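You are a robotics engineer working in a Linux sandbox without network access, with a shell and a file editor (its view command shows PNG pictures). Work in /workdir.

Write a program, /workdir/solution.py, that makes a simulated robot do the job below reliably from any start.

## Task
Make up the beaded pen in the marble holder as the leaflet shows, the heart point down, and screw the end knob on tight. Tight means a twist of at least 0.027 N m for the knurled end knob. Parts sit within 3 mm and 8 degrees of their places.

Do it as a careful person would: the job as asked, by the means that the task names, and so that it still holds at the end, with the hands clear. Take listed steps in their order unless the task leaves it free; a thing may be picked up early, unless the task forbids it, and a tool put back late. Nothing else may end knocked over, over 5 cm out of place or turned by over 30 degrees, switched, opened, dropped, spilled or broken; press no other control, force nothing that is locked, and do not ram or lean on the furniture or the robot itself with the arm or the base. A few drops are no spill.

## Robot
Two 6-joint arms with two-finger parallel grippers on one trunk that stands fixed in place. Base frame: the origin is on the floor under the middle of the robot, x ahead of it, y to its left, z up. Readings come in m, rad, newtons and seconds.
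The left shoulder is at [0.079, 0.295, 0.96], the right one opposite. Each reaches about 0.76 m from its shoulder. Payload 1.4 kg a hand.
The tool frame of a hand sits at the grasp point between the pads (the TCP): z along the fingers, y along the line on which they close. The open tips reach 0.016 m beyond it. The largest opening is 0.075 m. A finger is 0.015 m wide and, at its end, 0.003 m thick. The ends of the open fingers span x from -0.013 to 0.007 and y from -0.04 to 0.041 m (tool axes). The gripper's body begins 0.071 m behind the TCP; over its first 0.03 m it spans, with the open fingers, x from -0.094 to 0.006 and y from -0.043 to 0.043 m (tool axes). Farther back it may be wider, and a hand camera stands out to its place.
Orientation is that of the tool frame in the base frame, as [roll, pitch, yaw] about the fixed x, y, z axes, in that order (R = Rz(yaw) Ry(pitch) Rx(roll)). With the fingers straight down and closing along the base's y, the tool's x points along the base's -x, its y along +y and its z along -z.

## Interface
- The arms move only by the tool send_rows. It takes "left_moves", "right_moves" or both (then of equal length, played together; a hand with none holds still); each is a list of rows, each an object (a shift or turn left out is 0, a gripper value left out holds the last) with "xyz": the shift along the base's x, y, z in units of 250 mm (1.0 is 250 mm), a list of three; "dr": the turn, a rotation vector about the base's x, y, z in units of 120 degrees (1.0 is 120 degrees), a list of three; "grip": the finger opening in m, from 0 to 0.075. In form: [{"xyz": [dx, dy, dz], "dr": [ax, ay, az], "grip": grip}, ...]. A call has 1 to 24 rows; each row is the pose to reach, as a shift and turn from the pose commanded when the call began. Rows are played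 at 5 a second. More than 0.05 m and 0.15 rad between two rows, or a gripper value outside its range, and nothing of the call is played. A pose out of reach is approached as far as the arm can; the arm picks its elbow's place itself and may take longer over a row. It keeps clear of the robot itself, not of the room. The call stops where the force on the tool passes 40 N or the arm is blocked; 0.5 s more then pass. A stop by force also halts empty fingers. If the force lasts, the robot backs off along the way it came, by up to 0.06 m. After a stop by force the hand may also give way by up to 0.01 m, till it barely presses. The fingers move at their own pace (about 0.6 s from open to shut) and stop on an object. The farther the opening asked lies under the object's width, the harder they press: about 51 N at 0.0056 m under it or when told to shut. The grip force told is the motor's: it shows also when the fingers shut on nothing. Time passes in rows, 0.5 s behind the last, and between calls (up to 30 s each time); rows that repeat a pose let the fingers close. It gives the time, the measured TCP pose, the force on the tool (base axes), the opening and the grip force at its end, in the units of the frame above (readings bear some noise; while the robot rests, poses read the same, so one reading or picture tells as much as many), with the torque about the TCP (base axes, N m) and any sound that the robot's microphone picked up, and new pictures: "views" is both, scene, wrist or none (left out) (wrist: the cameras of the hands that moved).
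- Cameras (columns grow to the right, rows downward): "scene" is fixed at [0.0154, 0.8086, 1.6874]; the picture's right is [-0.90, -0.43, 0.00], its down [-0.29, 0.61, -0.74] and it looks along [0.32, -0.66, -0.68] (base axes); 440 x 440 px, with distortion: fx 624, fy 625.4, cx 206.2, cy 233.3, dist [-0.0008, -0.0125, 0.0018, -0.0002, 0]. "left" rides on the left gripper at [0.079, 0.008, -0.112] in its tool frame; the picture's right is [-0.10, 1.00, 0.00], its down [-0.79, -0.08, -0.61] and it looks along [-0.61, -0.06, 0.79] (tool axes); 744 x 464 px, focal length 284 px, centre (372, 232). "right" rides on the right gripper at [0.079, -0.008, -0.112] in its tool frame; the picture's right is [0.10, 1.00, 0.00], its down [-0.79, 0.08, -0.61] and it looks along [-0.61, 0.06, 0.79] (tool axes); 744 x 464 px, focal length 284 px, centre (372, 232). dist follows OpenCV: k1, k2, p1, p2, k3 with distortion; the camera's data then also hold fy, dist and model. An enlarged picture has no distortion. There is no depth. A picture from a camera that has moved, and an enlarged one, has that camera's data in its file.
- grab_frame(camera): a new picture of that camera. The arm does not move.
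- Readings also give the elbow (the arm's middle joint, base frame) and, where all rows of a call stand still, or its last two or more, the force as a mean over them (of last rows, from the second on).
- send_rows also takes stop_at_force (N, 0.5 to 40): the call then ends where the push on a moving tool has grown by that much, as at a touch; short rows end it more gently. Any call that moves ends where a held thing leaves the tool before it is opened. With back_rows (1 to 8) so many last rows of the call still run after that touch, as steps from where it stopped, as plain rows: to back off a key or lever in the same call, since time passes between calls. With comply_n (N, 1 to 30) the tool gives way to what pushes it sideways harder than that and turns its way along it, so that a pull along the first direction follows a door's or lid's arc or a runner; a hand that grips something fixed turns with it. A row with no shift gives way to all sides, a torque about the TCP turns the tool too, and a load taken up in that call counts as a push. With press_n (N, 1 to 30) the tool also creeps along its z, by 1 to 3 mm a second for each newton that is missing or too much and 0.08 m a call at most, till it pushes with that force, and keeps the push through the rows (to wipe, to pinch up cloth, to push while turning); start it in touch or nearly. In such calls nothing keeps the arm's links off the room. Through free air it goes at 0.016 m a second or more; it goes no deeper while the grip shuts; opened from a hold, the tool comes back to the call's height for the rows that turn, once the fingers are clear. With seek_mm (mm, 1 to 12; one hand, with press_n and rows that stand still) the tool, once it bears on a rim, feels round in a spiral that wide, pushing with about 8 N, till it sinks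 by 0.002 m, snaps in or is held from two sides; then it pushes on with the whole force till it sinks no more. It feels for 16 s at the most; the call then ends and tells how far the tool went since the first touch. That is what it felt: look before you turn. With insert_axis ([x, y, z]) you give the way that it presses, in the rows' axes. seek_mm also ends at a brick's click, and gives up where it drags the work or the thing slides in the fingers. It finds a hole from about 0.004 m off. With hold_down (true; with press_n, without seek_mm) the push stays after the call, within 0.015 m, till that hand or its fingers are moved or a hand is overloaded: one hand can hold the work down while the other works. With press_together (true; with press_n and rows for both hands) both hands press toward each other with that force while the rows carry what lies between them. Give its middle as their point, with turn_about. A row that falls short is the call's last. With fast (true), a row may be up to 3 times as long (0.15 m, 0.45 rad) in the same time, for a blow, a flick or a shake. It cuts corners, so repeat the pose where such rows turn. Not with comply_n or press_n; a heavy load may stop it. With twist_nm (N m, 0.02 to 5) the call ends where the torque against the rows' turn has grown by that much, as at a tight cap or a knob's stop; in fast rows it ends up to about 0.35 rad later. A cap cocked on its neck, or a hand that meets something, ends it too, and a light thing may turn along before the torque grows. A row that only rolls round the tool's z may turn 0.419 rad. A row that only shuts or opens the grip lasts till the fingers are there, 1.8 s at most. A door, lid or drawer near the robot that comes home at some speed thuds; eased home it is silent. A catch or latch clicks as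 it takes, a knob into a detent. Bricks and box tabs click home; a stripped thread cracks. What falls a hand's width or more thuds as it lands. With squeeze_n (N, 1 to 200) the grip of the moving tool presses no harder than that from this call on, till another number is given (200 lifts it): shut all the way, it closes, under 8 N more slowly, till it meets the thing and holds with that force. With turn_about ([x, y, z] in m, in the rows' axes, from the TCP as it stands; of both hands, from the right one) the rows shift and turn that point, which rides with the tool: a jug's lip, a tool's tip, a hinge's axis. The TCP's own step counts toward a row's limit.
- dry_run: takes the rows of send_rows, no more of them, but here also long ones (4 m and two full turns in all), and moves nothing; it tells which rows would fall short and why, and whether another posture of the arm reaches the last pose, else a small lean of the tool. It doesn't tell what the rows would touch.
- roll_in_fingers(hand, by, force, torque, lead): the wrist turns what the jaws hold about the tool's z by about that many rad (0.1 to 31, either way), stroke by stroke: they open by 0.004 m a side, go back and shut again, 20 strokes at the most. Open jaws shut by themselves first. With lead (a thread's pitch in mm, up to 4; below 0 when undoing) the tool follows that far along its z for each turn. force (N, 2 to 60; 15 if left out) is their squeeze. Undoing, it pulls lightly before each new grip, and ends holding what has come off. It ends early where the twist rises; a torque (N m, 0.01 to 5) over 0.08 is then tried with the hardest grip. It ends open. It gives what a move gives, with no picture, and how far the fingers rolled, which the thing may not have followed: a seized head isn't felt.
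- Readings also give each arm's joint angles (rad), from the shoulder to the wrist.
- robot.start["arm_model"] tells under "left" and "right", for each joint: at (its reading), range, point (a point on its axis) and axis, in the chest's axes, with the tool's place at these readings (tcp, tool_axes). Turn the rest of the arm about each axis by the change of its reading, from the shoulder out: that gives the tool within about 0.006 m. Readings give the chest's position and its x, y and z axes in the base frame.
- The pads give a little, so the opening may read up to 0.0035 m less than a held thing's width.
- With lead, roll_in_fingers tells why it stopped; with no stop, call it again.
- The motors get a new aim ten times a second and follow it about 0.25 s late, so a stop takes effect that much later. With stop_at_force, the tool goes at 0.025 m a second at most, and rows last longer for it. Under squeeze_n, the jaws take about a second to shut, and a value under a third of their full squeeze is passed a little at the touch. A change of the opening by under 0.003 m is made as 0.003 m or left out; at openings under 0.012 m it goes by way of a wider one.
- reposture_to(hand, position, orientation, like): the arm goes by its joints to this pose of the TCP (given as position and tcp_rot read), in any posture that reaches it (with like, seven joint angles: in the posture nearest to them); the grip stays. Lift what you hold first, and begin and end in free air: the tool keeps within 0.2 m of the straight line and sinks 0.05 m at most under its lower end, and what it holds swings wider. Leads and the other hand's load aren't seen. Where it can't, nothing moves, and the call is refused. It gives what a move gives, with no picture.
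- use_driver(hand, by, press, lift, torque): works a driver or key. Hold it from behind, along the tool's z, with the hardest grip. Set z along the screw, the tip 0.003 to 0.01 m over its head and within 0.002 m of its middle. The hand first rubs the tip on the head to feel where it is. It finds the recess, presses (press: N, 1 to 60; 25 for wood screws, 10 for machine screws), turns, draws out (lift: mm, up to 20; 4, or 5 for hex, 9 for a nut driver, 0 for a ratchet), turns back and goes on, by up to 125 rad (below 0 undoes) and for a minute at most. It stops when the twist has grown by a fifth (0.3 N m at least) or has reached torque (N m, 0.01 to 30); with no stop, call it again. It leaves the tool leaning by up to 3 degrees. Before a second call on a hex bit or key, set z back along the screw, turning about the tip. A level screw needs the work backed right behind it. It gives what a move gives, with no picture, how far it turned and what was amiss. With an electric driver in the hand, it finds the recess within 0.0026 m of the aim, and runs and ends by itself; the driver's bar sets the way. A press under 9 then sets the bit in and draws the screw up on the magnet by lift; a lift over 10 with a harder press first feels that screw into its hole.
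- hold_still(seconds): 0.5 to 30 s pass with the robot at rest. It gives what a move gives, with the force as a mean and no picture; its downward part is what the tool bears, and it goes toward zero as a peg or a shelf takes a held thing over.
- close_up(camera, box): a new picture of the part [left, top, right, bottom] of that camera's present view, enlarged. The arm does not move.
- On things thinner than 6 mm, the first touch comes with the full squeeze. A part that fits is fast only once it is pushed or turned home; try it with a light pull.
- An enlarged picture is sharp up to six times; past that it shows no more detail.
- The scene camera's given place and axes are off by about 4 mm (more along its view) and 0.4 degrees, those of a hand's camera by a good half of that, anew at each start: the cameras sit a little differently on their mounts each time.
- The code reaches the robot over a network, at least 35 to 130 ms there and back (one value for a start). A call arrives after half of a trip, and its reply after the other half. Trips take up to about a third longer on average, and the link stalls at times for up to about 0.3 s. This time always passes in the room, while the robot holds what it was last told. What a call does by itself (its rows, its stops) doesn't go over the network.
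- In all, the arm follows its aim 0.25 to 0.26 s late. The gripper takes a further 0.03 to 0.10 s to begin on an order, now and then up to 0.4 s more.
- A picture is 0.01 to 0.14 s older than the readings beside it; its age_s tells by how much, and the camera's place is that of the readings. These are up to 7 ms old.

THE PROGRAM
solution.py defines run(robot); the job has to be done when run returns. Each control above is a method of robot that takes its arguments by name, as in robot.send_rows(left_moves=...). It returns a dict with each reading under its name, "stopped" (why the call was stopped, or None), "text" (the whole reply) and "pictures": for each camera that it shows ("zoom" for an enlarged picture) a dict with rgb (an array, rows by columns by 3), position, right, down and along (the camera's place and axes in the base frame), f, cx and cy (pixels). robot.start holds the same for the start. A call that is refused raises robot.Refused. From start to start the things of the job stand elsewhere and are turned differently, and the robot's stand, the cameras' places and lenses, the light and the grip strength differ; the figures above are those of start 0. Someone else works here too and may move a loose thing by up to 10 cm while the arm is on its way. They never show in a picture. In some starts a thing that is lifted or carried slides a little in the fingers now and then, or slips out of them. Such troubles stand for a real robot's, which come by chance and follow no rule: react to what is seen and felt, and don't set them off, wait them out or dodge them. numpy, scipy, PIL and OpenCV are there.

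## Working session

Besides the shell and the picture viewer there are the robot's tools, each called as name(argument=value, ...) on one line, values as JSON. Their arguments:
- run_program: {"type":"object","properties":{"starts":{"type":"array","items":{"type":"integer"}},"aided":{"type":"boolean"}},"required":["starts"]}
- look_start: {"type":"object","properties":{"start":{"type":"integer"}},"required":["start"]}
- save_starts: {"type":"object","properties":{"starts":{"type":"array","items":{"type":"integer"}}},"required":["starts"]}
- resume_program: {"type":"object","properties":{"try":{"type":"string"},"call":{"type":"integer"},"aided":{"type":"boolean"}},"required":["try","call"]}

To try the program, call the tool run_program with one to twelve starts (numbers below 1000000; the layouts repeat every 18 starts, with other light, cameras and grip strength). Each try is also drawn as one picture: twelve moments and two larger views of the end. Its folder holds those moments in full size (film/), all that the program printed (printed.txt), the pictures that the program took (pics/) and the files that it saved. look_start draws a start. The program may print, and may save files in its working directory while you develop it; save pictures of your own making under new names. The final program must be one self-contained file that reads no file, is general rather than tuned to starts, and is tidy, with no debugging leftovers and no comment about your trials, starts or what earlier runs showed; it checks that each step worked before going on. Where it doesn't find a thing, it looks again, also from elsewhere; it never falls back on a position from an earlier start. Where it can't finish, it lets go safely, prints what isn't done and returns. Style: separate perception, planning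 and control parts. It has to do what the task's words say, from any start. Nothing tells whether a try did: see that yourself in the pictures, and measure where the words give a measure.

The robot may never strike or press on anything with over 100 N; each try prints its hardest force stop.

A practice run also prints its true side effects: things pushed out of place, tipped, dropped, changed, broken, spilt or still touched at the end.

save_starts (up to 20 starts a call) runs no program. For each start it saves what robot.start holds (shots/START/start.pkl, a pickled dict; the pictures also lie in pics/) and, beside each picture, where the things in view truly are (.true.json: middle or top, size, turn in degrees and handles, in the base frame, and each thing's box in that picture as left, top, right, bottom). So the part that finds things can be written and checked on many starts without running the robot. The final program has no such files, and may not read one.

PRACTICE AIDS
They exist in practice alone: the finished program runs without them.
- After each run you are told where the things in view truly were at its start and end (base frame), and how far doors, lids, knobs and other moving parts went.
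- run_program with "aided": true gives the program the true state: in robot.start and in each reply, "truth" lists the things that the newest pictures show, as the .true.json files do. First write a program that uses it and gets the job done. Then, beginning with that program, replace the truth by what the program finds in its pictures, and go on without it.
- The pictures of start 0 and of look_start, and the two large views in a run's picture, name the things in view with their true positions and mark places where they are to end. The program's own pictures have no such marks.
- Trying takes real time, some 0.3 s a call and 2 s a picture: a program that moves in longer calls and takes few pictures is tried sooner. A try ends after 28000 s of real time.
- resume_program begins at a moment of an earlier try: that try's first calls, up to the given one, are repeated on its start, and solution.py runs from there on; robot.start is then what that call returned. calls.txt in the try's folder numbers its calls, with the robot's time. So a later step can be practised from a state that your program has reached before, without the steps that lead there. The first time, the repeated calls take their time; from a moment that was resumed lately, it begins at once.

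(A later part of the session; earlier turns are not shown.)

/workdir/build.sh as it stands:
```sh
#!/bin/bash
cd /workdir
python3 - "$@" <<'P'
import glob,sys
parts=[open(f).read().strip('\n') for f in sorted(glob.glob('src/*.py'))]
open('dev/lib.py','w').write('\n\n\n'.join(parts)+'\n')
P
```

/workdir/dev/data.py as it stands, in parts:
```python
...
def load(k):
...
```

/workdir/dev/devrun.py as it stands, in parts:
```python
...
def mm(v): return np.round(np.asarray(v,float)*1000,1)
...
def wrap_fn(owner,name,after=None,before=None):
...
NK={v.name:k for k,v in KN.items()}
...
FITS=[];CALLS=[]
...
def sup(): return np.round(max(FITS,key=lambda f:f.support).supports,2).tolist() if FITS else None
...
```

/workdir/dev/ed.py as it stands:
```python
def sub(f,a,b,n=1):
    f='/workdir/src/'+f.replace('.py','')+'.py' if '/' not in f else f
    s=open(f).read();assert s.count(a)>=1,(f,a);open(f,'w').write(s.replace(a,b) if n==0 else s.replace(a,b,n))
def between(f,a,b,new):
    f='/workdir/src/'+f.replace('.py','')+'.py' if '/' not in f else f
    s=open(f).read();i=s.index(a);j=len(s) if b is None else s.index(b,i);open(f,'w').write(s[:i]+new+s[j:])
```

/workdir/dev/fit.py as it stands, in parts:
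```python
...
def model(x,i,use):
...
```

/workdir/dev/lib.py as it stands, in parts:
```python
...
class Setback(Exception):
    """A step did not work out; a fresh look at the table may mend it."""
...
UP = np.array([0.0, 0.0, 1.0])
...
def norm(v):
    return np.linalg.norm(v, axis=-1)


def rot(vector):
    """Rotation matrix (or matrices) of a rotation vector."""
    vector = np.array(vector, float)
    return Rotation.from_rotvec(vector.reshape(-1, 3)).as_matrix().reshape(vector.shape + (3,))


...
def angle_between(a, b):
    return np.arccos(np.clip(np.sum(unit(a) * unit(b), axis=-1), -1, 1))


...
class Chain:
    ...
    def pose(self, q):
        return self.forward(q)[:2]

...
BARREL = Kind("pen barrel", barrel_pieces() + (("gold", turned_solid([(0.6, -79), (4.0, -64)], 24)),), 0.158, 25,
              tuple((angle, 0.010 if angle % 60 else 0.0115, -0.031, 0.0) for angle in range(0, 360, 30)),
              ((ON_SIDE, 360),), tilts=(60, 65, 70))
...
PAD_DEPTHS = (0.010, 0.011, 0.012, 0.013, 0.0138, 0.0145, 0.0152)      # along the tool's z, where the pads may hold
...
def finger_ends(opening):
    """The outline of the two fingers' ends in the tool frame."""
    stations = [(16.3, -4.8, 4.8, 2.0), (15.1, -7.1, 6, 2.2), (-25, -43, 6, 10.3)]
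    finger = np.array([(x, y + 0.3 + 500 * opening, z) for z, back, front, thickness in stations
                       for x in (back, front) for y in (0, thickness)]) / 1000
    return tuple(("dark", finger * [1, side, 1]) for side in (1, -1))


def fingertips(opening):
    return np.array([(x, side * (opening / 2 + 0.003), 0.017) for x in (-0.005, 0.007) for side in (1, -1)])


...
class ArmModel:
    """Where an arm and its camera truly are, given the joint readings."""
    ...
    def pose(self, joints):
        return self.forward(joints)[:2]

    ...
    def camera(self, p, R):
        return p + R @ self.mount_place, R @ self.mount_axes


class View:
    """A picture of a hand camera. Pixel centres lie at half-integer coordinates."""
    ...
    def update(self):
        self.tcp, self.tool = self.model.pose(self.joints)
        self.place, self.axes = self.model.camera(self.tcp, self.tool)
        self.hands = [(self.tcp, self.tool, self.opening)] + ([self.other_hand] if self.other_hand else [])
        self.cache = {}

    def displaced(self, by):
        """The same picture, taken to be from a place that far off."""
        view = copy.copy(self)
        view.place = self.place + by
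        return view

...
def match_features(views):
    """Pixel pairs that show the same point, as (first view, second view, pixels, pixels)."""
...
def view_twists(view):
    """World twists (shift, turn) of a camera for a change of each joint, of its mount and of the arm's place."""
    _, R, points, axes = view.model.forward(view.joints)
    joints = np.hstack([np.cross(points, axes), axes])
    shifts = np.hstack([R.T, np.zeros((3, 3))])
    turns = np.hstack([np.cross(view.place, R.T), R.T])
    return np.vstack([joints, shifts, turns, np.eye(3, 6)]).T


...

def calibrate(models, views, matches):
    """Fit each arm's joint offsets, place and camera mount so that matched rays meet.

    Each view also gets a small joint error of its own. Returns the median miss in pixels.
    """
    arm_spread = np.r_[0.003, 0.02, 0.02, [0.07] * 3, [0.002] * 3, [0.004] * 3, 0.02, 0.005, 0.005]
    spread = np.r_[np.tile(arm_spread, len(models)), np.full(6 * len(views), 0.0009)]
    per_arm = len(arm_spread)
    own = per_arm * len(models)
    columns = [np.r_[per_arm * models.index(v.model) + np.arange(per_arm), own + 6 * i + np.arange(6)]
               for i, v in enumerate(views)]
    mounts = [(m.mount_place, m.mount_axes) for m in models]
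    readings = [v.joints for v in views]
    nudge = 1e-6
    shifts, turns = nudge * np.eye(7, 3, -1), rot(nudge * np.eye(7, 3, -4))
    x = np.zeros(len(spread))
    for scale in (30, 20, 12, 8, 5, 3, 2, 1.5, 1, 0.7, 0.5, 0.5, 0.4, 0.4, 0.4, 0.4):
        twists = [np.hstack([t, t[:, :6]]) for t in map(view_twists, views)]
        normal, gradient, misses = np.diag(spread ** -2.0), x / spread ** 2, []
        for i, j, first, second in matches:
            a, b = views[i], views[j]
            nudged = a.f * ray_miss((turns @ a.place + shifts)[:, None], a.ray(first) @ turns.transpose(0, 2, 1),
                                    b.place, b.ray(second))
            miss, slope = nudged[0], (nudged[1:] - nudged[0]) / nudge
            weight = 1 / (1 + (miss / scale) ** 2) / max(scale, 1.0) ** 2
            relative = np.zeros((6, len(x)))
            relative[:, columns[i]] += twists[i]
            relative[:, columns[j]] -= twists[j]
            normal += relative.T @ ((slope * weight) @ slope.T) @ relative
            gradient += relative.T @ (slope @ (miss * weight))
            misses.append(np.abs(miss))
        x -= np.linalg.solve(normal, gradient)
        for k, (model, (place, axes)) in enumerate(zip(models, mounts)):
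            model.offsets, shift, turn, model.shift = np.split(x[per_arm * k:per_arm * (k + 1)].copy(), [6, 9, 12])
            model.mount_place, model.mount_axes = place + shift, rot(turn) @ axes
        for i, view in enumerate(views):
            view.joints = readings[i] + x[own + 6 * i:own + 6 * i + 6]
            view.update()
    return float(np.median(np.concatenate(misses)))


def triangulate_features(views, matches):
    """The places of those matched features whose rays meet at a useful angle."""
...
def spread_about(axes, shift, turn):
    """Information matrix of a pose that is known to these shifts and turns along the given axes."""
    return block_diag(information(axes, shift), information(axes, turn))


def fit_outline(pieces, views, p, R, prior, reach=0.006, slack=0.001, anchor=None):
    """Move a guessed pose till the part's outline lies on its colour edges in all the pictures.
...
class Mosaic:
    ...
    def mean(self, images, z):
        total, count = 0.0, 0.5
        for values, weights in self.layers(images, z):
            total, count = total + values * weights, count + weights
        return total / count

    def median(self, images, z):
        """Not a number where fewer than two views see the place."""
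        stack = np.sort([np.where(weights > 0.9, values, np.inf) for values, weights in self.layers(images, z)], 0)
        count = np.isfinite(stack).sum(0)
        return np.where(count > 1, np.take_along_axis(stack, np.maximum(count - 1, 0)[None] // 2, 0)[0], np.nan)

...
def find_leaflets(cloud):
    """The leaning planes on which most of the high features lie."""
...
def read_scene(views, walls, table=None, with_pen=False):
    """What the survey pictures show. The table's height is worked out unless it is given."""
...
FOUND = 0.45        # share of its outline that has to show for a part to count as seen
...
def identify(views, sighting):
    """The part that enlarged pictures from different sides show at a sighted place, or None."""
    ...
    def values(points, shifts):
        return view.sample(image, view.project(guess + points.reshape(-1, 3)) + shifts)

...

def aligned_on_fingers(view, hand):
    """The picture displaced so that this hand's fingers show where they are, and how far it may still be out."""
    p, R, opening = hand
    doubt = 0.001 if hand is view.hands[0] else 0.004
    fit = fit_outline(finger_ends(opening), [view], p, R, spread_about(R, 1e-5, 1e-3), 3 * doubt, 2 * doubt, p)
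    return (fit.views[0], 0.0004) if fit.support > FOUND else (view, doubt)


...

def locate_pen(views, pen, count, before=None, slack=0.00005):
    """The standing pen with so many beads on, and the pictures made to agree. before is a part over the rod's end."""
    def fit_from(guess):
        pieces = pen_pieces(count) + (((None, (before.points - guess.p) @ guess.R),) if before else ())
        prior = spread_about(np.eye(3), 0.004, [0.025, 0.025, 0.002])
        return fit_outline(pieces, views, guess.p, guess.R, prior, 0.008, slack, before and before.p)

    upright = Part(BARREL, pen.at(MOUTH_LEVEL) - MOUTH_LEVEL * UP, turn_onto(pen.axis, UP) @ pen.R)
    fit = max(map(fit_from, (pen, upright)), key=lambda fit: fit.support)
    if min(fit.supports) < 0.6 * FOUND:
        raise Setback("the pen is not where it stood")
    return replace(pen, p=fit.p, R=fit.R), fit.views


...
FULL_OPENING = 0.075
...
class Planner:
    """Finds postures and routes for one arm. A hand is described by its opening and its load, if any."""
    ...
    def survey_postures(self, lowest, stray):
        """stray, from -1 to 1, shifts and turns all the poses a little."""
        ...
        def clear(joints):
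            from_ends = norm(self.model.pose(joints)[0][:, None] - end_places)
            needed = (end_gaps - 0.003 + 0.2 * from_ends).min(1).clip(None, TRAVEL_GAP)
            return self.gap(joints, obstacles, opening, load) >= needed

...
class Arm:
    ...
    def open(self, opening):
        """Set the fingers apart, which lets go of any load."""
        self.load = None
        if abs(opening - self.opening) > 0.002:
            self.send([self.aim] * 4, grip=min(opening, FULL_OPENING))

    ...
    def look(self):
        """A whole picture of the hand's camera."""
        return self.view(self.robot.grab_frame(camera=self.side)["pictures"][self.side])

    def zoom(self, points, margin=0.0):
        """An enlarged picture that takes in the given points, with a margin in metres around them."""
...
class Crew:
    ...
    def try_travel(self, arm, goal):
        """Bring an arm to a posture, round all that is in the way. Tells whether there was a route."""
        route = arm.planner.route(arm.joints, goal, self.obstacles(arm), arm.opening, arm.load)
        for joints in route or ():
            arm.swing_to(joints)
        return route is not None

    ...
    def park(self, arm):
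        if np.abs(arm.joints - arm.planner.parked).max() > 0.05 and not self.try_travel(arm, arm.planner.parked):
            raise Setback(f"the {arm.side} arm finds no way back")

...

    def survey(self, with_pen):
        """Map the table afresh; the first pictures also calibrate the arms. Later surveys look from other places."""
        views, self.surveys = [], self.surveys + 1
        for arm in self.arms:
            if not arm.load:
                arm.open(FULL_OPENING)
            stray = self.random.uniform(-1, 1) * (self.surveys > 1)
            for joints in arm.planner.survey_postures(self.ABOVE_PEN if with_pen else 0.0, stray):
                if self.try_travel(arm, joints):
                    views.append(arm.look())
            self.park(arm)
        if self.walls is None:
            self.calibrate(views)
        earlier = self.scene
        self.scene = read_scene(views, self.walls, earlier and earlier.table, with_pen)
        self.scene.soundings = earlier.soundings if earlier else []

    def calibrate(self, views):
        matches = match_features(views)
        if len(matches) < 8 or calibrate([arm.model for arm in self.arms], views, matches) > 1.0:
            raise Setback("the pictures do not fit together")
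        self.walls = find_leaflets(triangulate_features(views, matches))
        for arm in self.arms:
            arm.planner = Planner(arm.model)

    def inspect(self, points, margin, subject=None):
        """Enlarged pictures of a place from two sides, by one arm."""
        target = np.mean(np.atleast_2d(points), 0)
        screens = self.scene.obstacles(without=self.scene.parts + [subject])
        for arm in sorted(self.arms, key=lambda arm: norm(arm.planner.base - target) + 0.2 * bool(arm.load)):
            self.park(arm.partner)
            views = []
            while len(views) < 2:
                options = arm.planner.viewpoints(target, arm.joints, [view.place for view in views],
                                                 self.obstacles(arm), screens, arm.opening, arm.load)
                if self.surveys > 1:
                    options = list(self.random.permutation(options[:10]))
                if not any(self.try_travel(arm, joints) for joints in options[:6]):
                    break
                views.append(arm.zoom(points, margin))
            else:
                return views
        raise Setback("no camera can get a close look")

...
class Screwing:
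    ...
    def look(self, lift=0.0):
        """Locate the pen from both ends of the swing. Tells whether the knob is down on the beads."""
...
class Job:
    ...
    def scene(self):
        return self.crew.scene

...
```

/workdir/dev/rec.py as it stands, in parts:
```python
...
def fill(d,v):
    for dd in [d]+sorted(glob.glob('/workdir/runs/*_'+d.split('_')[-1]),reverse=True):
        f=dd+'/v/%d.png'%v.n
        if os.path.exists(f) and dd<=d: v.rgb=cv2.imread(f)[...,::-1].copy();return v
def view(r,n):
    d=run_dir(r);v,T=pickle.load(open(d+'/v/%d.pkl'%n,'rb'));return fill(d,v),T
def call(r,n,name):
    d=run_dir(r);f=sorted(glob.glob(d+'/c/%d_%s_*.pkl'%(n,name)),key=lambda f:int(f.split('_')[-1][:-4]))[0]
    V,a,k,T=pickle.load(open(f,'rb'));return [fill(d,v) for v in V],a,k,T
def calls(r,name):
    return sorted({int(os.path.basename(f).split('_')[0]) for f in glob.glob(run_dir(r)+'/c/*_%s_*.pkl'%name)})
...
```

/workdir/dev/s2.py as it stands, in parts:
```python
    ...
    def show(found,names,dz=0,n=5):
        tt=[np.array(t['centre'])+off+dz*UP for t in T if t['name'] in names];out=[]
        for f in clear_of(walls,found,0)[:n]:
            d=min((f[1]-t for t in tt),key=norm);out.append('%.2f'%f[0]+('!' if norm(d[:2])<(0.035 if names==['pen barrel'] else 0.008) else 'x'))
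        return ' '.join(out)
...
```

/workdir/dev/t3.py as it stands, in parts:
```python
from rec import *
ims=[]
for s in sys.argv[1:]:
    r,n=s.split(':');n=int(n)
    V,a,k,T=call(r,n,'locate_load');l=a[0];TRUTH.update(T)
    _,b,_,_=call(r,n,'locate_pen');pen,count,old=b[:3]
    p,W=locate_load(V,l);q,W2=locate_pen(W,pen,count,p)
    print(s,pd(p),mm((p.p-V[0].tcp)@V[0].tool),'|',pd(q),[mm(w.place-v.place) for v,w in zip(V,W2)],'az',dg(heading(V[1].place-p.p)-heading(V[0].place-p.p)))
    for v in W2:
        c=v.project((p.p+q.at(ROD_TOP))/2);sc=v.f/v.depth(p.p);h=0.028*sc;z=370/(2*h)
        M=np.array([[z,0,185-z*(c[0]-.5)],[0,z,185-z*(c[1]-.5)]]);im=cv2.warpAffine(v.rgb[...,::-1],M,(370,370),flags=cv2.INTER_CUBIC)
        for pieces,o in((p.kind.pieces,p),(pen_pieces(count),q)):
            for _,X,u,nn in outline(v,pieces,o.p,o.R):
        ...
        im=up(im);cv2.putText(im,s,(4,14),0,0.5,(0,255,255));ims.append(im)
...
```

```bash
cd /workdir/dev; export OMP_NUM_THREADS=1; ls ../shots | tr '\n' ' '; cat > t6.py <<'E'
from rec import *
E=[]
for s in sorted(os.listdir('../shots'),key=int):
    st=pickle.load(open('../shots/%s/start.pkl'%s,'rb'))
    for side in('left','right'):
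        m=ArmModel(st,side);m.SOFTNESS=np.zeros(6);v=View(m,m.chain.rest,st[side+'_grip_width'],st['pictures'][side])
        p,R,o=v.hands[0]
        f=fit_outline(finger_ends(o),[v],p,R,spread_about(R,1e-5,1e-3),0.006,0.004,p)
        d=mm((f.views[0].place-v.place)@v.axes);E.append(np.r_[d,f.support,mm(m.mount_place),m.lens[0]])
E=np.array(E);print(np.round(E[:24],2).tolist());print(E.mean(0),E.std(0));print(E[::2].mean(0),E[1::2].mean(0))
for r in ['32.0','32.1','32.2','32.4','32.5','32.6','32.7','32.8']:
    st=pickle.load(open('../shots/%s/start.pkl'%r[3:],'rb'))
    V,a,k,T=call(r,calls(r,'locate_load')[0],'locate_load')
    for v in V:
        m0=ArmModel(st,v.model.side);m=v.model
        w=View(m,m.chain.rest,0.075,st['pictures'][m.side]);p,R,o=w.hands[0]
        f=fit_outline(finger_ends(o),[w],p,R,spread_about(R,1e-5,1e-3),0.006,0.004,p)
        print(r,m.side,'calibrated shift',mm((m.mount_place-m0.mount_place)@m.mount_axes),'in tool',mm(m.mount_place-m0.mount_place),'left over',mm((f.views[0].place-w.place)@w.axes),'%.2f'%f.support,'base',mm(m.shift))
E
python3 t6.py
```

```text
0 1 10 11 12 13 14 15 16 17 2 3 4 5 6 7 8 9 [[-1.1, -4.1, 0.3, 0.48, 79.9, 7.8, -112.8, 284.3], [-0.4, -2.3, -1.6, 0.44, 78.1, -8.4, -111.7, 284.3], [-2.0, -0.6, 1.0, 0.47, 79.3, 7.7, -112.4, 284.3], [1.2, -1.6, -2.3, 0.28, 78.7, -6.8, -111.7, 284.3], [-1.1, -1.8, 1.8, 0.46, 79.8, 8.2, -112.7, 284.3], [-1.1, 1.2, 3.3, 0.5, 80.3, -9.2, -111.7, 284.3], [-0.2, -0.1, 0.9, 0.33, 79.8, 7.6, -112.6, 284.3], [-0.6, -1.0, -0.8, 0.49, 78.3, -6.9, -111.5, 284.3], [1.0, -5.0, -4.1, 0.36, 79.1, 8.0, -112.3, 284.3], [-1.9, -1.3, 3.7, 0.42, 80.9, -7.4, -111.6, 284.3], [0.5, -1.8, 3.3, 0.46, 78.9, 7.9, -112.6, 284.3], [-3.2, 1.7, 2.2, 0.46, 80.9, -7.2, -111.5, 284.3], [-1.8, -1.1, 1.6, 0.48, 80.0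, 7.6, -112.7, 284.3], [1.9, -2.6, 3.3, 0.48, 78.5, -9.1, -111.7, 284.3], [-1.0, -2.1, 1.0, 0.41, 79.2, 8.4, -113.0, 284.3], [3.3, 0.5, -0.0, 0.49, 81.6, -8.0, -111.8, 284.3], [0.8, -3.1, -2.2, 0.48, 79.2, 8.1, -112.6, 284.3], [-2.8, 1.1, 0.5, 0.27, 80.7, -8.5, -111.5, 284.3], [2.1, 0.9, -0.8, 0.44, 79.1, 7.3, -112.9, 284.3], [-1.1, -0.5, -0.5, 0.45, 79.5, -6.5, -111.6, 284.3], [-3.0, 0.8, 0.7, 0.25, 79.4, 8.3, -112.4, 284.3], [0.8, -0.3, -2.0, 0.46, 80.4, -9.2, -111.4, 284.3], [-0.2, -0.4, 1.0, 0.46, 79.8, 7.2, -112.7, 284.3], [-1.2, -0.5, -1.4, 0.33, 77.8, -8.6, -111.6, 284.3]]
[  -0.5   -0.9    0.4    0.4   79.5    0.1 -112.1  284.3] [1.5 1.6 2.  0.1 0.8 7.8 0.5 0. ]
[  -0.4   -1.1    0.3    0.4   79.4    7.8 -112.6  284.3] [  -0.6   -0.7    0.4    0.4   79.6   -7.7 -111.6  284.3]
32.0 left calibrated shift [-0.5  0.  -2.2] in tool [ 1.4 -0.4 -1.8] left over [-0.1 -3.8  2.4] 0.45 base [ 1.7 -1.3 -3.6]
32.0 right calibrated shift [-0.  -0.1 -3.8] in tool [ 2.4 -0.2 -2.9] left over [-0.8 -1.   0.6] 0.49 base [-1.7  1.3  3.6]
32.1 left calibrated shift [-1.5  1.9 -1.1] in tool [-0.7 -1.6 -2. ] left over [ 0.3 -2.3  2. ] 0.46 base [-14.1  -5.5  -0.9]
32.1 right calibrated shift [-0.1 -0.5 -5.7] in tool [ 3.9 -0.5 -4.2] left over [ 0.3 -0.6 -0.2] 0.48 base [14.1  5.5  0.9]
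32.2 left calibrated shift [-0.7 -0.1  1.1] in tool [-0.5 -0.7  0.9] left over [-0.4 -1.2  0.8] 0.45 base [12.9  0.6 -0.6]
32.2 right calibrated shift [-0.3  2.8  2.4] in tool [-3.7  0.1  0.2] left over [-0.6 -1.4  1. ] 0.49 base [-12.9  -0.6   0.6]
32.4 left calibrated shift [-0.   0.5 -7.5] in tool [ 4.2  0.4 -6.2] left over [ 0.1 -4.6  0.3] 0.48 base [-5.   3.  -2.8]
32.4 right calibrated shift [-2.5 -1.1  2.4] in tool [-0.8 -2.5  2.6] left over [ 0.8 -0.4  1.6] 0.43 base [ 5.  -3.   2.8]
32.5 left calibrated shift [0.2 0.4 1.3] in tool [-1.1  0.1  0.7] left over [ 0.2 -2.1  1.8] 0.45 base [-13.    2.8  -1.2]
32.5 right calibrated shift [-2.2  2.2  1.2] in tool [-2.7 -2.  -0.4] left over [-0.5 -0.7  0.6] 0.44 base [13.  -2.8  1.2]
32.6 left calibrated shift [-2.   0.2  0.4] in tool [-0.2 -2.1  0.2] left over [ 1.  -1.5  1.2] 0.48 base [-8.4 -5.8  1.1]
32.6 right calibrated shift [2.  0.2 1.1] in tool [-0.7  2.1  0.7] left over [ 0.3 -2.6  2.1] 0.47 base [ 8.4  5.8 -1.1]
32.7 left calibrated shift [-0.8 -1.2 -0.8] in tool [ 1.5 -0.6  0.1] left over [-0.5 -1.5  1.7] 0.39 base [15.4  3.8  0.4]
32.7 right calibrated shift [ 3.3  2.8 -1.2] in tool [-1.2  3.5 -2.6] left over [-0.1 -1.8  1. ] 0.49 base [-15.4  -3.8  -0.4]
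32.8 left calibrated shift [-0.3 -0.7 -3. ] in tool [ 2.4 -0.  -1.9] left over [ 1.2 -2.2  0.4] 0.49 base [ 8.2  1.4 -1.5]
32.8 right calibrated shift [-0.9  2.6  4.6] in tool [-4.9 -0.4  2. ] left over [ 0.3 -2.5  3.1] 0.46 base [-8.2 -1.4  1.5]
```

```bash
cd /workdir/dev; export OMP_NUM_THREADS=1; cat > /tmp/e2.py <<'E'
from ed import *
sub('20_calib','turns = np.hstack([np.cross(view.place, R.T), R.T])','turns = np.hstack([np.cross(view.tcp, R.T), R.T])')
sub('20_calib','''    arm_spread = np.r_[0.003, 0.02, 0.02, [0.07] * 3, [0.002] * 3, [0.004] * 3, 0.02, 0.005, 0.005]
''','''    arm_spread = np.r_[0.003, 0.02, 0.02, [0.07] * 3, MOUNT_SPREAD, [0.004] * 3, 0.02, 0.005, 0.005]
''')
sub('20_calib','''    shifts = np.hstack([R.T, np.zeros((3, 3))])
''','''    shifts = np.hstack([view.axes.T, np.zeros((3, 3))])
''')
sub('20_calib','''model.mount_place, model.mount_axes = place + shift, rot(turn) @ axes''','''model.mount_place, model.mount_axes = rot(turn) @ (place + axes @ shift), rot(turn) @ axes''')
sub('20_calib','''def calibrate(models''','''MOUNT_SPREAD = [0.002] * 3


def calibrate(models''')
E
PYTHONPATH=. python3 /tmp/e2.py; cd ..; ./build.sh; cd dev; cat > t7.py <<'E'
from rec import *
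wrap_fn(lib,"fit_outline",lambda f,*a,**k:FITS.append(f))
for r in sys.argv[1:]:
    n0=calls(r,'read_scene')[0];S,a,k,T=call(r,n0,'read_scene')
    st=pickle.load(open('../shots/%s/start.pkl'%r[3:],'rb'));matches=match_features(S)
    for mode in(0,1):
        M={s:ArmModel(st,s) for s in('left','right')};V=[]
        for s in S:
            v=view(r,s.n)[0];v.model=M[v.model.side];v.update();V.append(v)
        if mode:
            for m in M.values():
                D=[]
                for v in V:
                    if v.model is m:
                        p,R,o=v.hands[0];f=fit_outline(finger_ends(o),[v],p,R,spread_about(R,1e-5,1e-3),0.006,0.004,p);D.append((f.views[0].place-v.place)@v.axes)
                d=np.median(D,0)*[1,1,0]+[0,0.0006,0];m.mount_place=m.mount_place+m.mount_axes@d
            for v in V:v.update()
        lib.MOUNT_SPREAD=[0.0003,0.0003,0.003] if mode else [0.002]*3
        miss=calibrate(list(M.values()),V,matches)
        for m in M.values(): m.white=[s.model.white for s in S if s.model.side==m.side][0]
        W=[];last=None;Z=[];O=[]
        for n in calls(r,'locate_load'):
            U,a,k,T=call(r,n,'locate_load');v=U[1];P,R,o=v.hands[1];key=a[0].kind.name
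            if key!=last and a[0].kind is not BARREL:
                for u in U:u.model=M[u.model.side];u.update()
                U[1].other_hand=U[0].hands[0];U[1].update()
                B=aligned_on_fingers(U[1],U[1].hands[1]);A=aligned_on_fingers(U[0],U[0].hands[0])
                if B[1]<0.001:W.append(mm(B[0].place-U[1].place))
                O.append(mm((A[0].place-U[0].place)@U[0].axes))
            last=key
        for n in calls(r,'identify')[:7]:
            U,a,k,T=call(r,n,'identify');TRUTH.update(T)
            if a[0].kind.colour in('gold','pink'):continue
            for u in U:u.model=M[u.model.side];u.update()
            q=identify(U,a[0])
            if q:Z.append(mm(q.p[2]-min((np.array(t['centre']) for t in T[NK[q.kind.name]]),key=lambda c:norm(c-q.p))[2]))
        print(r,mode,'miss %.3f'%miss,'watch',np.mean(W,0),'rms %.1f'%np.sqrt(np.mean(np.square(W).sum(1))),'own',np.median(O,0),'z err',np.array(Z),flush=True)
E
python3 t7.py 32.0 32.4 32.6 32.8 & python3 t7.py 32.1 32.2 32.5 32.7; wait
```

```text
32.0 0 miss 0.215 watch [-1.1 -1.2 -6.5] rms 6.8 own [-0.2 -2.9  0.4] z err [-4.6 -4.9]
32.1 0 miss 0.265 watch [-0.2  0.8 -0.7] rms 2.8 own [ 0.3 -1.  -0.8] z err [-3.4 -3.2 -3.4]
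32.0 1 miss 0.217 watch [-1.5 -0.8 -3.5] rms 4.0 own [ 0.  -0.2  0.4] z err [-8.5 -8.6]
32.1 1 miss 0.272 watch [-0.3  0.8  0.1] rms 2.6 own [-0.2  0.2 -0.6] z err [-6.  -5.6 -5.9]
32.4 0 miss 0.270 watch [-2.  -0.4 -3.8] rms 6.7 own [ 0.  -4.  -0.8] z err [2.7 3.4]
32.2 0 miss 0.265 watch [ 1.  -1.9 -0.7] rms 2.4 own [-0.5 -1.  -1.1] z err [-5.  -3.5 -3.5]
32.4 1 miss 0.290 watch [-1.7 -0.8 -1.1] rms 4.4 own [-0.7 -0.5 -0.5] z err [-0.4  0.2]
32.2 1 miss 0.259 watch [ 0.8 -1.8 -0.2] rms 2.2 own [ 0.  -0.4 -1.1] z err [-6.2 -4.7 -4.4]
32.6 0 miss 0.196 watch [-1.1  0.   0.4] rms 1.9 own [ 0.9 -0.9 -1.2] z err [-1.1 -0.  -0.3]
32.5 0 miss 0.207 watch [-1.4 -1.2 -3.5] rms 4.1 own [ 0.2 -1.6  1. ] z err [-2.6 -8.9 -8.7]
32.5 1 miss 0.210 watch [-1.4 -1.2 -2.2] rms 3.0 own [ 0.  -0.3  0.8] z err [-3.9 -9.9 -9.5]
32.6 1 miss 0.206 watch [-1.4  0.1  0.5] rms 1.8 own [ 0.2 -0.3 -0.8] z err [-2.7 -2.2 -2.5]
32.8 0 miss 0.220 watch [-1.8 -0.5 -2. ] rms 2.7 own [ 1.  -1.9 -0.3] z err [-5.6 -3.4]
32.8 1 miss 0.239 watch [-2.  -0.7 -0.6] rms 2.2 own [ 0.  -0.3 -0.5] z err [-7.3 -4.9]
numpy/_core/fromnumeric.py:3860: RuntimeWarning: Mean of empty slice.
  return _methods._mean(a, axis=axis, dtype=dtype,
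numpy/_core/_methods.py:144: RuntimeWarning: invalid value encountered in scalar divide
  ret = ret.dtype.type(ret / rcount)
Traceback (most recent call last):
  File "/workdir/dev/t7.py", line 37, in <module>
    print(r,mode,'miss %.3f'%miss,'watch',np.mean(W,0),'rms %.1f'%np.sqrt(np.mean(np.square(W).sum(1))),'own',np.median(O,0),'z err',np.array(Z),flush=True)
                                                                                  ~~~~~~~~~~~~~~~~^^^
numpy.exceptions.AxisError: axis 1 is out of bounds for array of dimension 1
```

```bash
cd /workdir/dev; export OMP_NUM_THREADS=1; cat > /tmp/e3.py <<'E'
from ed import *
sub('20_calib','''MOUNT_SPREAD = [0.002] * 3


''','')
sub('20_calib','[0.07] * 3, MOUNT_SPREAD, [0.004] * 3, 0.02, 0.005, 0.005]','[0.07] * 3, 0.0003, 0.0003, 0.003, [0.004] * 3, 0.02, 0.005, 0.005]')
sub('20_calib','''    Each view also gets a small joint error of its own. Returns the median miss in pixels.
''','''    The fingers stay where they show in their own camera. Each view also gets a small joint error of its own.
    Returns the median miss in pixels.
''')
between('35_locate','def aligned_on_fingers(','def locate_pen(','''def fit_fingers(view, hand):
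    """The fit that displaces a picture so that this hand's fingers show where they are."""
    p, R, opening = hand
    return fit_outline(finger_ends(opening), [view], p, R, spread_about(R, 1e-5, 1e-3), 0.010, 0.008, p)


def mend_mount(model, views):
    """Correct a camera's place on its hand, across its line of sight, by where its own fingers show."""
    shifts = [(fit_fingers(view, view.hands[0]).views[0].place - view.place) @ view.axes for view in views]
    model.mount_place = model.mount_place + model.mount_axes[:, :2] @ np.median(shifts, 0)[:2]


def locate_load(views, load):
    """The held part, from the holding hand's picture and then the watching one's, and the pictures made to agree.

    The part may have slid along the pads, and turned about the line on which they close.
    """
    (own, watching), kind, slack = views, load.kind, 0.003
    part, pieces = load.part(own.tcp, own.tool), kind.pieces
    fingers = fit_fingers(watching, own.hands[0])
    if fingers.support > FOUND:
        watching, slack = fingers.views[0], 0.0007
    if kind.soft:
        squash = np.eye(3) - max(0.0, 1 - own.opening / load.width) * np.outer(load.turn[1], load.turn[1])
        pieces = tuple((colour, points @ squash) for colour, points in pieces)

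    def fit_turned(angle, slid):
        turn, pad = rot(angle * own.tool[:, 1]), own.tcp + PAD_DEPTHS[0] * own.tool[:, 2]
        prior = spread_about(own.tool, [slid, 0.0005, slid], 0.002 if kind.is_ball else [0.015, 30 * slid, 0.015])
        return fit_outline(pieces, [own, watching], pad + turn @ (part.p - pad), turn @ part.R, prior,
                           0.003 + 1.5 * slid, [0.0003, slack])

    fit = fit_turned(0.0, 0.002)
    if min(fit.supports) < 0.75:
        angles = np.radians([0] if kind.is_ball else np.arange(-3, 4) * (4 if kind is BARREL else 10))
        other = max((fit_turned(angle, 0.004) for angle in angles), key=lambda other: sum(other.supports))
        fit = other if sum(other.supports) > sum(fit.supports) + 0.15 else fit
    if min(fit.supports) < 0.7 * FOUND:
        raise Setback(f"the {kind.name} does not show between the fingers")
    return replace(part, p=fit.p, R=fit.R), fit.views


''')
between('55_crew','    def survey(','    def inspect(','''    def survey(self, with_pen):
        """Map the table afresh; the first pictures also calibrate the arms. Later surveys look from other places."""
        views, self.surveys = [], self.surveys + 1
        for arm in self.arms:
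            if not arm.load:
                arm.open(FULL_OPENING)
            stray, fingers = self.random.uniform(-1, 1) * (self.surveys > 1), []
            for joints in arm.planner.survey_postures(self.ABOVE_PEN if with_pen else 0.0, stray):
                if self.try_travel(arm, joints):
                    views.append(arm.look())
                    if self.walls is None and len(fingers) < 5:
                        fingers.append(arm.zoom(arm.pose[0] + fingertips(arm.opening) @ arm.pose[1].T, 0.012))
            if fingers:
                mend_mount(arm.model, fingers)
            self.park(arm)
        if self.walls is None:
            self.calibrate(views)
        earlier = self.scene
        self.scene = read_scene(views, self.walls, earlier and earlier.table, with_pen)
        self.scene.soundings = earlier.soundings if earlier else []

    def calibrate(self, views):
        matches = match_features(views)
        if len(matches) < 8 or calibrate([arm.model for arm in self.arms], views, matches) > 1.0:
            raise Setback("the pictures do not fit together")
        self.walls = find_leaflets(triangulate_features(views, matches))
        for arm in self.arms:
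            arm.planner = Planner(arm.model)

''')
sub('20_calib','''    x = np.zeros(len(spread))
    for scale in (30, 20, 12, 8, 5, 3, 2, 1.5, 1, 0.7, 0.5, 0.5, 0.4, 0.4, 0.4, 0.4):
''','''    x = np.zeros(len(spread))
    for view in views:
        view.update()
    for scale in (30, 20, 12, 8, 5, 3, 2, 1.5, 1, 0.7, 0.5, 0.5, 0.4, 0.4, 0.4, 0.4):
''')
sub('/workdir/dev/rec.py','''    V,a,k,T=pickle.load(open(f,'rb'));return [fill(d,v) for v in V],a,k,T''','''    V,a,k,T=pickle.load(open(f,'rb'));V=[fill(d,v) for v in V]
    if name=='locate_load' and int(os.path.basename(d)[:3])<38:
        key=(d,V[0].model.side)
        if key not in OWN and a[0].kind is not BARREL: OWN[key]=(fit_fingers(V[0],V[0].hands[0]).views[0].place-V[0].place)@V[0].axes*[1,1,0]
        if key in OWN: V[0]=V[0].displaced(V[0].axes@OWN[key])
    return V,a,k,T
OWN={}''')
E
PYTHONPATH=. python3 /tmp/e3.py; cd ..; ./build.sh; cd dev; python3 t3.py 32.0:299 32.2:269 32.6:396 32.4:443 32.0:341 32.6:285
```

```text
32.0:299 gold spacer [411.9 260.8 933.5] ax[1.7 0.4] yaw9 T-off [ 4.9  2.8 -7.5] yaw -53.0 tilt 1 [ 3.3  0.  13.1] | pen barrel [408.3 260.8 819.2] ax[0.9 0.8] yaw0 T-off [ 2.3  2.8 -7.8] yaw -4.0 tilt 1 [array([ 0.5, -0.1, -0.3]), array([-0.2, -0.8, -6.3])] az -301.2
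32.2:269 gold spacer [601.5  69.7 932.2] ax[ 3.1 -0.7] yaw-9 T-off [-4.5 -2.3 -7.8] yaw -94.0 tilt 4 [ 5.  -0.  12.4] | pen barrel [597.4  69.6 819.1] ax[ 3.  -1.1] yaw0 T-off [-6.6 -2.4 -7.9] yaw -51.0 tilt 2 [array([ 0.,  0., -0.]), array([ 2.4, -2.1, -0.5])] az -289.4
32.6:396 end knob [565.9  40.6 918.1] ax[ 4.3 -1.2] yaw20 T-off [-6.1  4.6 -1.9] yaw -28.0 tilt 8 [ 1.1 -0.3  9.3] | pen barrel [559.1  44.  823.9] ax[ 0.8 -0.9] yaw0 T-off [-3.9  5.  -3.1] yaw 2.0 tilt 1 [array([ 2.2, -0.7, -1. ]), array([5.5, 4. , 0.3])] az -314.6
32.4:443 end knob [420.4 157.  919.3] ax[20.7 -4.8] yaw22 T-off [ 8.4  2.  -0.7] yaw -24.0 tilt 17 [ 0.4 -0.1 12.4] | pen barrel [416.6 159.2 826.1] ax[ 0.7 -1.7] yaw0 T-off [ 6.6  2.2 -0.9] yaw 1.0 tilt 2 [array([-1.2,  0.2,  1.2]), array([ 1.3,  2.3, -5.8])] az -324.9
32.0:341 green bead [408.6 264.  929.9] ax[0.4 1.3] yaw39 T-off [ 5.6  2.  -7.1] yaw -74.0 tilt 8 [ 3.6  0.  14.4] | pen barrel [407.1 261.5 819.5] ax[0.1 1.4] yaw0 T-off [ 1.1  2.5 -7.5] yaw -4.0 tilt 2 [array([-1.5,  0.2,  1.2]), array([-1.1, -1.3, -6. ])] az -282.2
32.6:285 gold spacer [563.1  39.7 907.2] ax[ 1.7 -0.4] yaw30 T-off [-6.9  3.7 -2.8] yaw -126.0 tilt 3 [ 4.4 -0.5 12.3] | pen barrel [558.6  42.5 823.5] ax[ 2.6 -1. ] yaw0 T-off [-6.4  3.5 -3.5] yaw 2.0 tilt 3 [array([ 0.3, -0.5, -0.2]), array([-1. ,  1.3, -0.3])] az -304.6
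```

View /workdir/a.png

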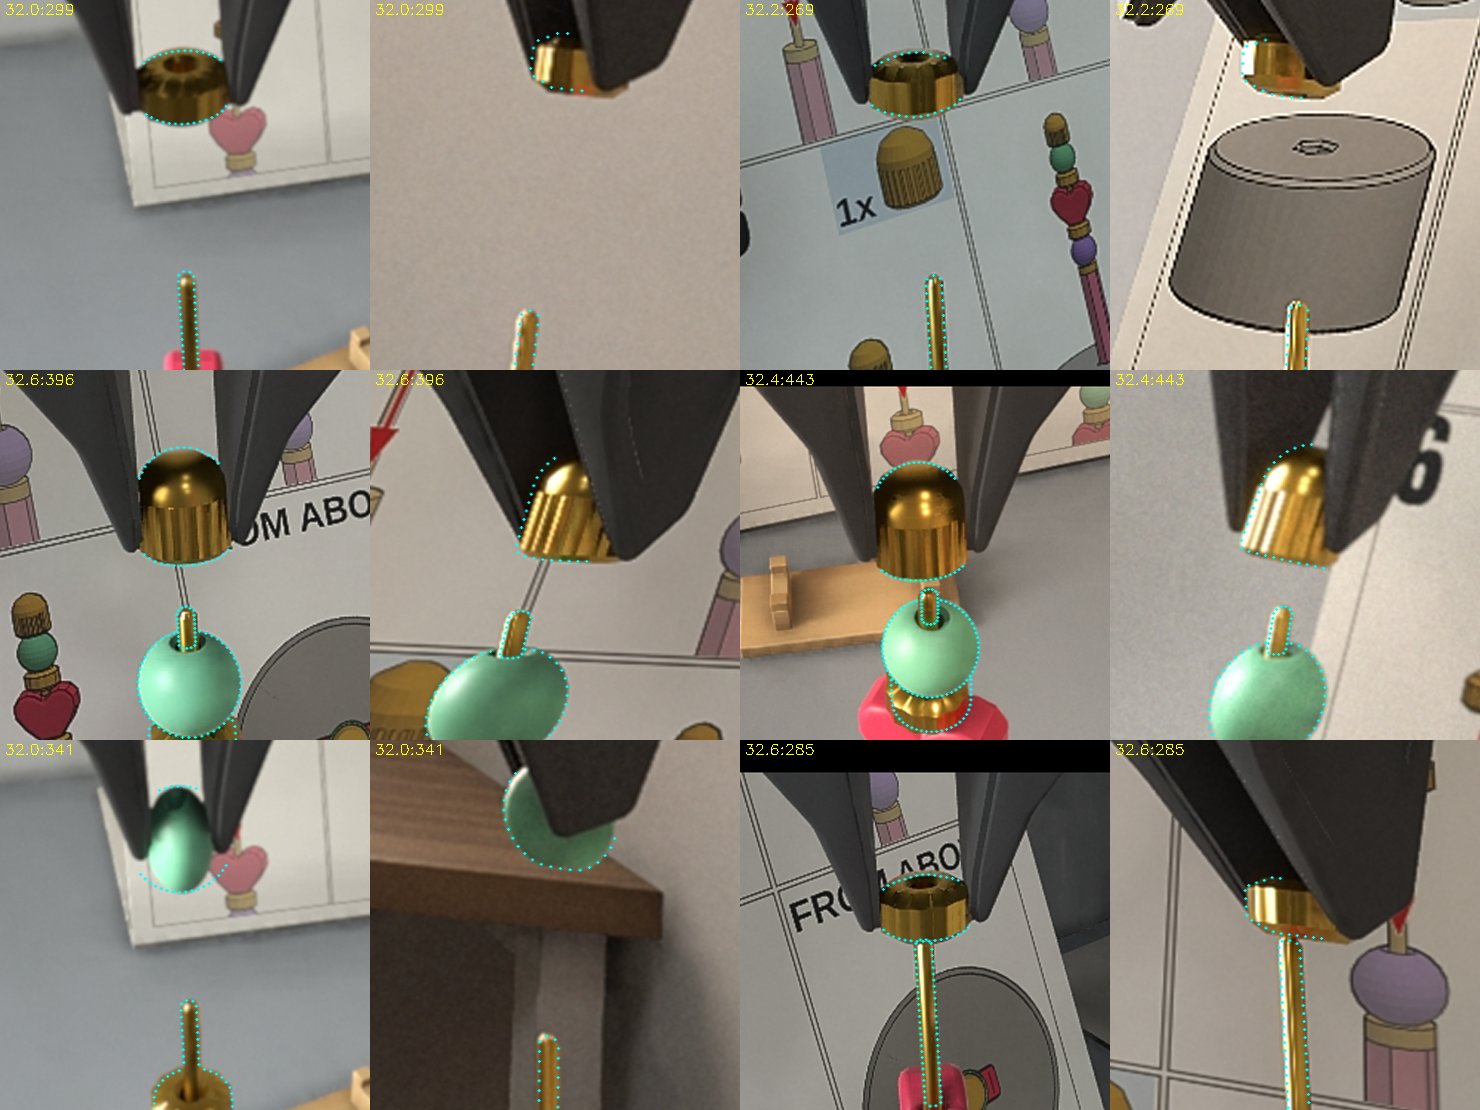

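```bash
cd /workdir/dev; export OMP_NUM_THREADS=1; cat > an5.py <<'E'
# replay load fits: supports, tilt vs truth
from rec import *
wrap_fn(lib,"fit_outline",lambda f,*a,**k:FITS.append(f))
for r in sys.argv[1:]:
    prev=None
    for n in calls(r,'locate_load'):
        V,a,k,T=call(r,n,'locate_load');l=a[0];FITS.clear()
        try: p,W=locate_load(V,l)
        except Setback as e: print(r,n,e,np.round(FITS[0].support,2),sup());continue
        t=min(T[NK[l.kind.name]],key=lambda t:norm(np.array(t['centre'])-p.p));f=[f for f in FITS if f.p is p.p][0]
        tilt=np.degrees(angle_between(p.axis,UP));tilt=min(tilt,180-tilt);tt=min(t['tilt'],180-t['tilt'])
        off=mm((p.p-V[0].tcp)@V[0].tool)
        if prev is None or prev[0] is not l.kind or norm(off-prev[1])>0.8 or (abs(tilt-tt)>3.5 and not l.kind.is_ball):
            print(r,n,l.kind.name[:6],off,'fingers %.2f'%FITS[0].support,np.round(f.supports,2).tolist(),len(FITS),'tilt %.0f true %d'%(tilt,tt))
        prev=(l.kind,off)
E
python3 an5.py 32.0 32.4 32.6 32.8 > /tmp/a.txt & python3 an5.py 32.1 32.2 32.5 32.7; wait; cat /tmp/a.txt
```

```text
32.1 77 pen ba [-29.8  -0.   -0.7] fingers 0.50 [0.82, 0.85] 2 tilt 1 true 1
32.1 115 purple [3.5 0.1 9.6] fingers 0.47 [0.97, 0.93] 2 tilt 0 true 4
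32.1 164 gold s [ 3.7 -0.1 13.1] fingers 0.78 [1.0, 0.85] 2 tilt 1 true 1
32.1 206 heart  [ 1.7 -0.1  9.4] fingers 0.67 [0.97, 0.75] 2 tilt 4 true 0
32.1 215 heart  [ 1.5 -0.3  9.7] fingers 0.69 [0.95, 0.94] 2 tilt 5 true 1
32.1 250 gold s [ 2.3 -0.1 16.8] fingers 0.84 [0.89, 1.0] 2 tilt 3 true 6
32.1 299 green  [ 2.8  0.1 10.6] fingers 0.70 [0.92, 1.0] 2 tilt 2 true 3
32.1 334 end kn [ 1.   0.1 12.2] fingers 0.57 [1.0, 0.91] 2 tilt 2 true 1
32.2 86 pen ba [-29.    0.4  -2.2] fingers 0.61 [0.83, 0.91] 2 tilt 2 true 1
32.2 101 pen ba [-28.    0.4  -2.4] fingers 0.41 [0.72, 0.78] 9 tilt 0 true 1
32.2 128 purple [ 1.6 -0.  11.3] fingers 0.85 [1.0, 0.92] 2 tilt 1 true 7
32.2 167 gold s [ 4.9  0.  13.4] fingers 0.39 [1.0, 0.94] 2 tilt 3 true 3
32.2 204 heart  [0.9 0.  8. ] fingers 0.75 [0.67, 0.71] 9 tilt 3 true 4
32.2 269 gold s [ 5.2 -0.  12.5] fingers 0.66 [1.0, 0.69] 9 tilt 3 true 4
32.2 302 green  [ 3.6 -0.  11.3] fingers 0.56 [1.0, 0.88] 2 tilt 3 true 6
32.2 308 green  [ 4.1  0.1 10.4] fingers 0.79 [1.0, 0.95] 2 tilt 3 true 7
32.2 336 end kn [ 0.8 -0.1 10.3] fingers 0.90 [1.0, 0.59] 9 tilt 4 true 3
32.5 74 pen ba [-30.    0.   -1.3] fingers 0.21 [0.81, 0.74] 9 tilt 1 true 0
32.5 80 pen ba [-29.9  -0.1   0.7] fingers 0.25 [0.56, 0.85] 9 tilt 0 true 1
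32.5 106 purple [ 2.4 -0.  10.9] fingers 0.79 [1.0, 0.79] 2 tilt 1 true 5
32.5 147 gold s [ 2.4 -0.1 14.3] fingers 0.84 [1.0, 0.92] 2 tilt 0 true 0
32.5 153 gold s [ 3.1 -0.3 13.4] fingers 0.84 [0.96, 0.83] 2 tilt 3 true 11
32.5 156 gold s [ 3.1 -0.3 13.4] fingers 0.89 [0.93, 0.83] 2 tilt 4 true 10
32.5 159 gold s [ 2.9 -0.3 13.6] fingers 0.86 [0.9, 0.8] 2 tilt 3 true 8
32.5 189 heart  [ 4.6 -0.  14.5] fingers 0.73 [0.88, 0.52] 9 tilt 0 true 0
32.5 192 heart  [ 4.1 -0.2 15.1] fingers 0.72 [0.92, 0.62] 9 tilt 3 true 2
32.5 227 gold s [ 2.6 -0.  14.3] fingers 0.81 [1.0, 0.83] 9 tilt 2 true 2
32.5 278 green  [ 2.9  0.1 10.2] fingers 0.84 [0.86, 1.0] 2 tilt 1 true 2
32.5 311 end kn [ 0.3  0.  10.8] fingers 0.73 [1.0, 0.62] 9 tilt 1 true 2
32.7 76 pen ba [-30.6   0.5  -1.3] fingers 0.50 [0.92, 0.86] 2 tilt 1 true 1
32.0 71 pen ba [-29.7   0.2  -2.7] fingers 0.30 [0.88, 0.75] 2 tilt 1 true 0
32.0 75 pen ba [-30.2   0.1   0.7] fingers 0.52 [0.91, 0.8] 2 tilt 0 true 1
32.0 78 pen ba [-29.7   0.   -0.4] fingers 0.15 [0.55, 0.67] 9 tilt 2 true 1
32.0 111 purple [ 5.8  0.  18.2] fingers 0.65 [0.67, 0.74] 3 tilt 2 true 7
32.0 153 gold s [ 2.2 -0.  16.4] fingers 0.75 [0.96, 0.88] 2 tilt 3 true 2
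32.0 199 gold s [ 2.5 -0.1 17.9] fingers 0.76 [1.0, 0.8] 9 tilt 1 true 1
32.0 214 gold s [ 2.6 -0.  18. ] fingers 0.76 [1.0, 0.96] 9 tilt 4 true 9
32.0 217 gold s [ 3.2 -0.1 17. ] fingers 0.79 [1.0, 0.81] 2 tilt 1 true 8
32.0 220 gold s [ 2.5 -0.1 17.9] fingers 0.76 [1.0, 0.92] 2 tilt 1 true 1
32.0 259 heart  [ 1.2 -0.1  9.3] fingers 0.48 [0.88, 0.75] 2 tilt 5 true 2
32.0 265 heart  [ 0.9 -0.   9.3] fingers 0.59 [0.9, 0.74] 9 tilt 8 true 2
32.0 299 gold s [ 3.4  0.  13.2] fingers 0.80 [1.0, 0.62] 9 tilt 2 true 1
32.0 302 gold s [ 2.5 -0.1 14.6] fingers 0.79 [1.0, 0.85] 9 tilt 5 true 3
32.0 305 gold s [ 3.3 -0.  13.5] fingers 0.83 [1.0, 0.69] 9 tilt 2 true 3
32.0 341 green  [ 3.6  0.  14.5] fingers 0.55 [0.88, 0.85] 2 tilt 1 true 8
32.0 347 green  [ 5.4  0.3 12.4] fingers 0.35 [0.8, 0.86] 2 tilt 2 true 9
32.0 374 end kn [3.4 0.  9.4] fingers 0.71 [1.0, 0.84] 2 tilt 2 true 2
32.0 389 end kn [3.9 0.  8.9] fingers 0.81 [1.0, 0.91] 2 tilt 2 true 6
32.4 123 pen ba [-33.8  -0.3   4.2] fingers 0.57 [0.89, 0.81] 9 tilt 1 true 0
32.4 127 pen ba [-33.1  -0.   -0.6] fingers 0.19 [0.91, 0.85] 2 tilt 0 true 1
32.4 130 pen ba [-33.6  -0.3   3.7] fingers 0.48 [0.86, 0.79] 2 tilt 1 true 0
32.4 133 pen ba [-32.4  -0.2   1.6] fingers 0.08 [0.68, 0.69] 9 tilt 0 true 1
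32.4 165 purple [ 4.   0.  12.7] fingers 0.60 [1.0, 0.78] 2 tilt 1 true 3
32.4 278 gold s [ 6.  -0.1 14.2] fingers 0.67 [1.0, 0.94] 2 tilt 1 true 1
32.4 318 heart  [-0.9  0.3  9.5] fingers 0.58 [0.87, 0.95] 2 tilt 1 true 1
32.4 355 gold s [ 3.7 -0.  14.7] fingers 0.36 [0.95, 1.0] 2 tilt 0 true 1
32.4 396 green  [ 3.   0.1 11.6] fingers 0.75 [1.0, 0.82] 2 tilt 3 true 13
32.4 437 end kn [ 1.4  0.  11.7] fingers 0.71 [0.9, 0.8] 9 tilt 13 true 1
32.4 443 end kn [ 0.6 -0.1 12.4] fingers 0.66 [1.0, 0.7] 9 tilt 21 true 17
32.6 115 pen ba [-28.   -0.6  -4.3] fingers 0.45 [0.84, 0.89] 2 tilt 1 true 1
32.6 119 pen ba [-29.5  -0.7  -2.9] fingers 0.46 [0.74, 0.87] 9 tilt 0 true 1
32.6 122 pen ba [-27.6  -0.8  -4.8] fingers 0.44 [0.6, 0.79] 9 tilt 0 true 1
32.6 153 purple [3.1 0.  9.5] fingers 0.59 [1.0, 0.69] 3 tilt 0 true 4
32.6 192 gold s [ 2.6  0.1 14.5] fingers 0.66 [0.89, 0.83] 2 tilt 2 true 1
32.6 240 heart  [0.2 0.1 7.4] fingers 0.48 [0.66, 0.8] 9 tilt 2 true 1
32.6 279 gold s [ 4.5  0.  12.2] fingers 0.65 [1.0, 0.81] 2 tilt 2 true 2
32.6 301 gold s [ 5.2 -0.6 11.6] fingers 0.78 [0.81, 0.57] 9 tilt 27 true 23
32.6 304 gold s [ 4.5 -0.3 11.5] fingers 0.82 [0.94, 0.52] 9 tilt 8 true 14
32.6 331 green  [ 3.4  0.  10.2] fingers 0.65 [1.0, 0.8] 2 tilt 3 true 4
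32.6 373 end kn [1.5 0.  9.6] fingers 0.68 [1.0, 0.76] 2 tilt 4 true 4
32.6 390 end kn [ 0.7 -0.5  9.9] fingers 0.64 [0.96, 0.85] 2 tilt 6 true 10
32.6 404 end kn [ 0.4 -0.4 10.4] fingers 0.66 [1.0, 1.0] 2 tilt 6 true 8
32.6 407 end kn [ 1.  -0.4  9.6] fingers 0.62 [1.0, 0.86] 2 tilt 4 true 6
32.6 433 end kn [ 0.5 -0.6 10.3] fingers 0.63 [0.93, 0.93] 2 tilt 6 true 6
32.6 436 end kn [ 1.1 -0.5  9.7] fingers 0.60 [1.0, 0.86] 2 tilt 4 true 4
32.6 453 end kn [ 0.6 -0.5 10.4] fingers 0.64 [0.96, 1.0] 2 tilt 5 true 3
32.6 511 end kn [ 1.4 -0.8  9.1] fingers 0.65 [0.64, 0.88] 9 tilt 2 true 2
32.6 528 end kn [ 0.7 -0.7 10.2] fingers 0.74 [1.0, 0.93] 2 tilt 1 true 3
32.6 531 end kn [ 1.3 -0.5  9.4] fingers 0.65 [1.0, 0.89] 2 tilt 2 true 3
32.6 542 end kn [ 0.7 -0.6 10.1] fingers 0.72 [0.93, 0.93] 2 tilt 3 true 3
32.6 545 end kn [ 1.3 -0.5  9.4] fingers 0.71 [0.93, 0.72] 9 tilt 4 true 2
32.8 75 pen ba [-26.6  -0.8  -0.6] fingers 0.57 [0.84, 0.82] 2 tilt 1 true 0
32.8 115 purple [ 2.7  0.1 10.4] fingers 0.79 [0.94, 1.0] 2 tilt 1 true 39
32.8 130 purple [ 1.2 -0.5  8.6] fingers 0.91 [0.84, 0.85] 2 tilt 1 true 35
32.8 177 purple [ 2.  -0.4  8.9] fingers 0.49 [0.8, 0.92] 2 tilt 2 true 35
32.8 188 purple [ 2.9 -0.3  7.8] fingers 0.80 [0.78, 0.94] 2 tilt 2 true 35
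32.8 327 purple [ 0.9  0.  14.2] fingers 0.81 [0.63, 0.93] 3 tilt 4 true 7
```

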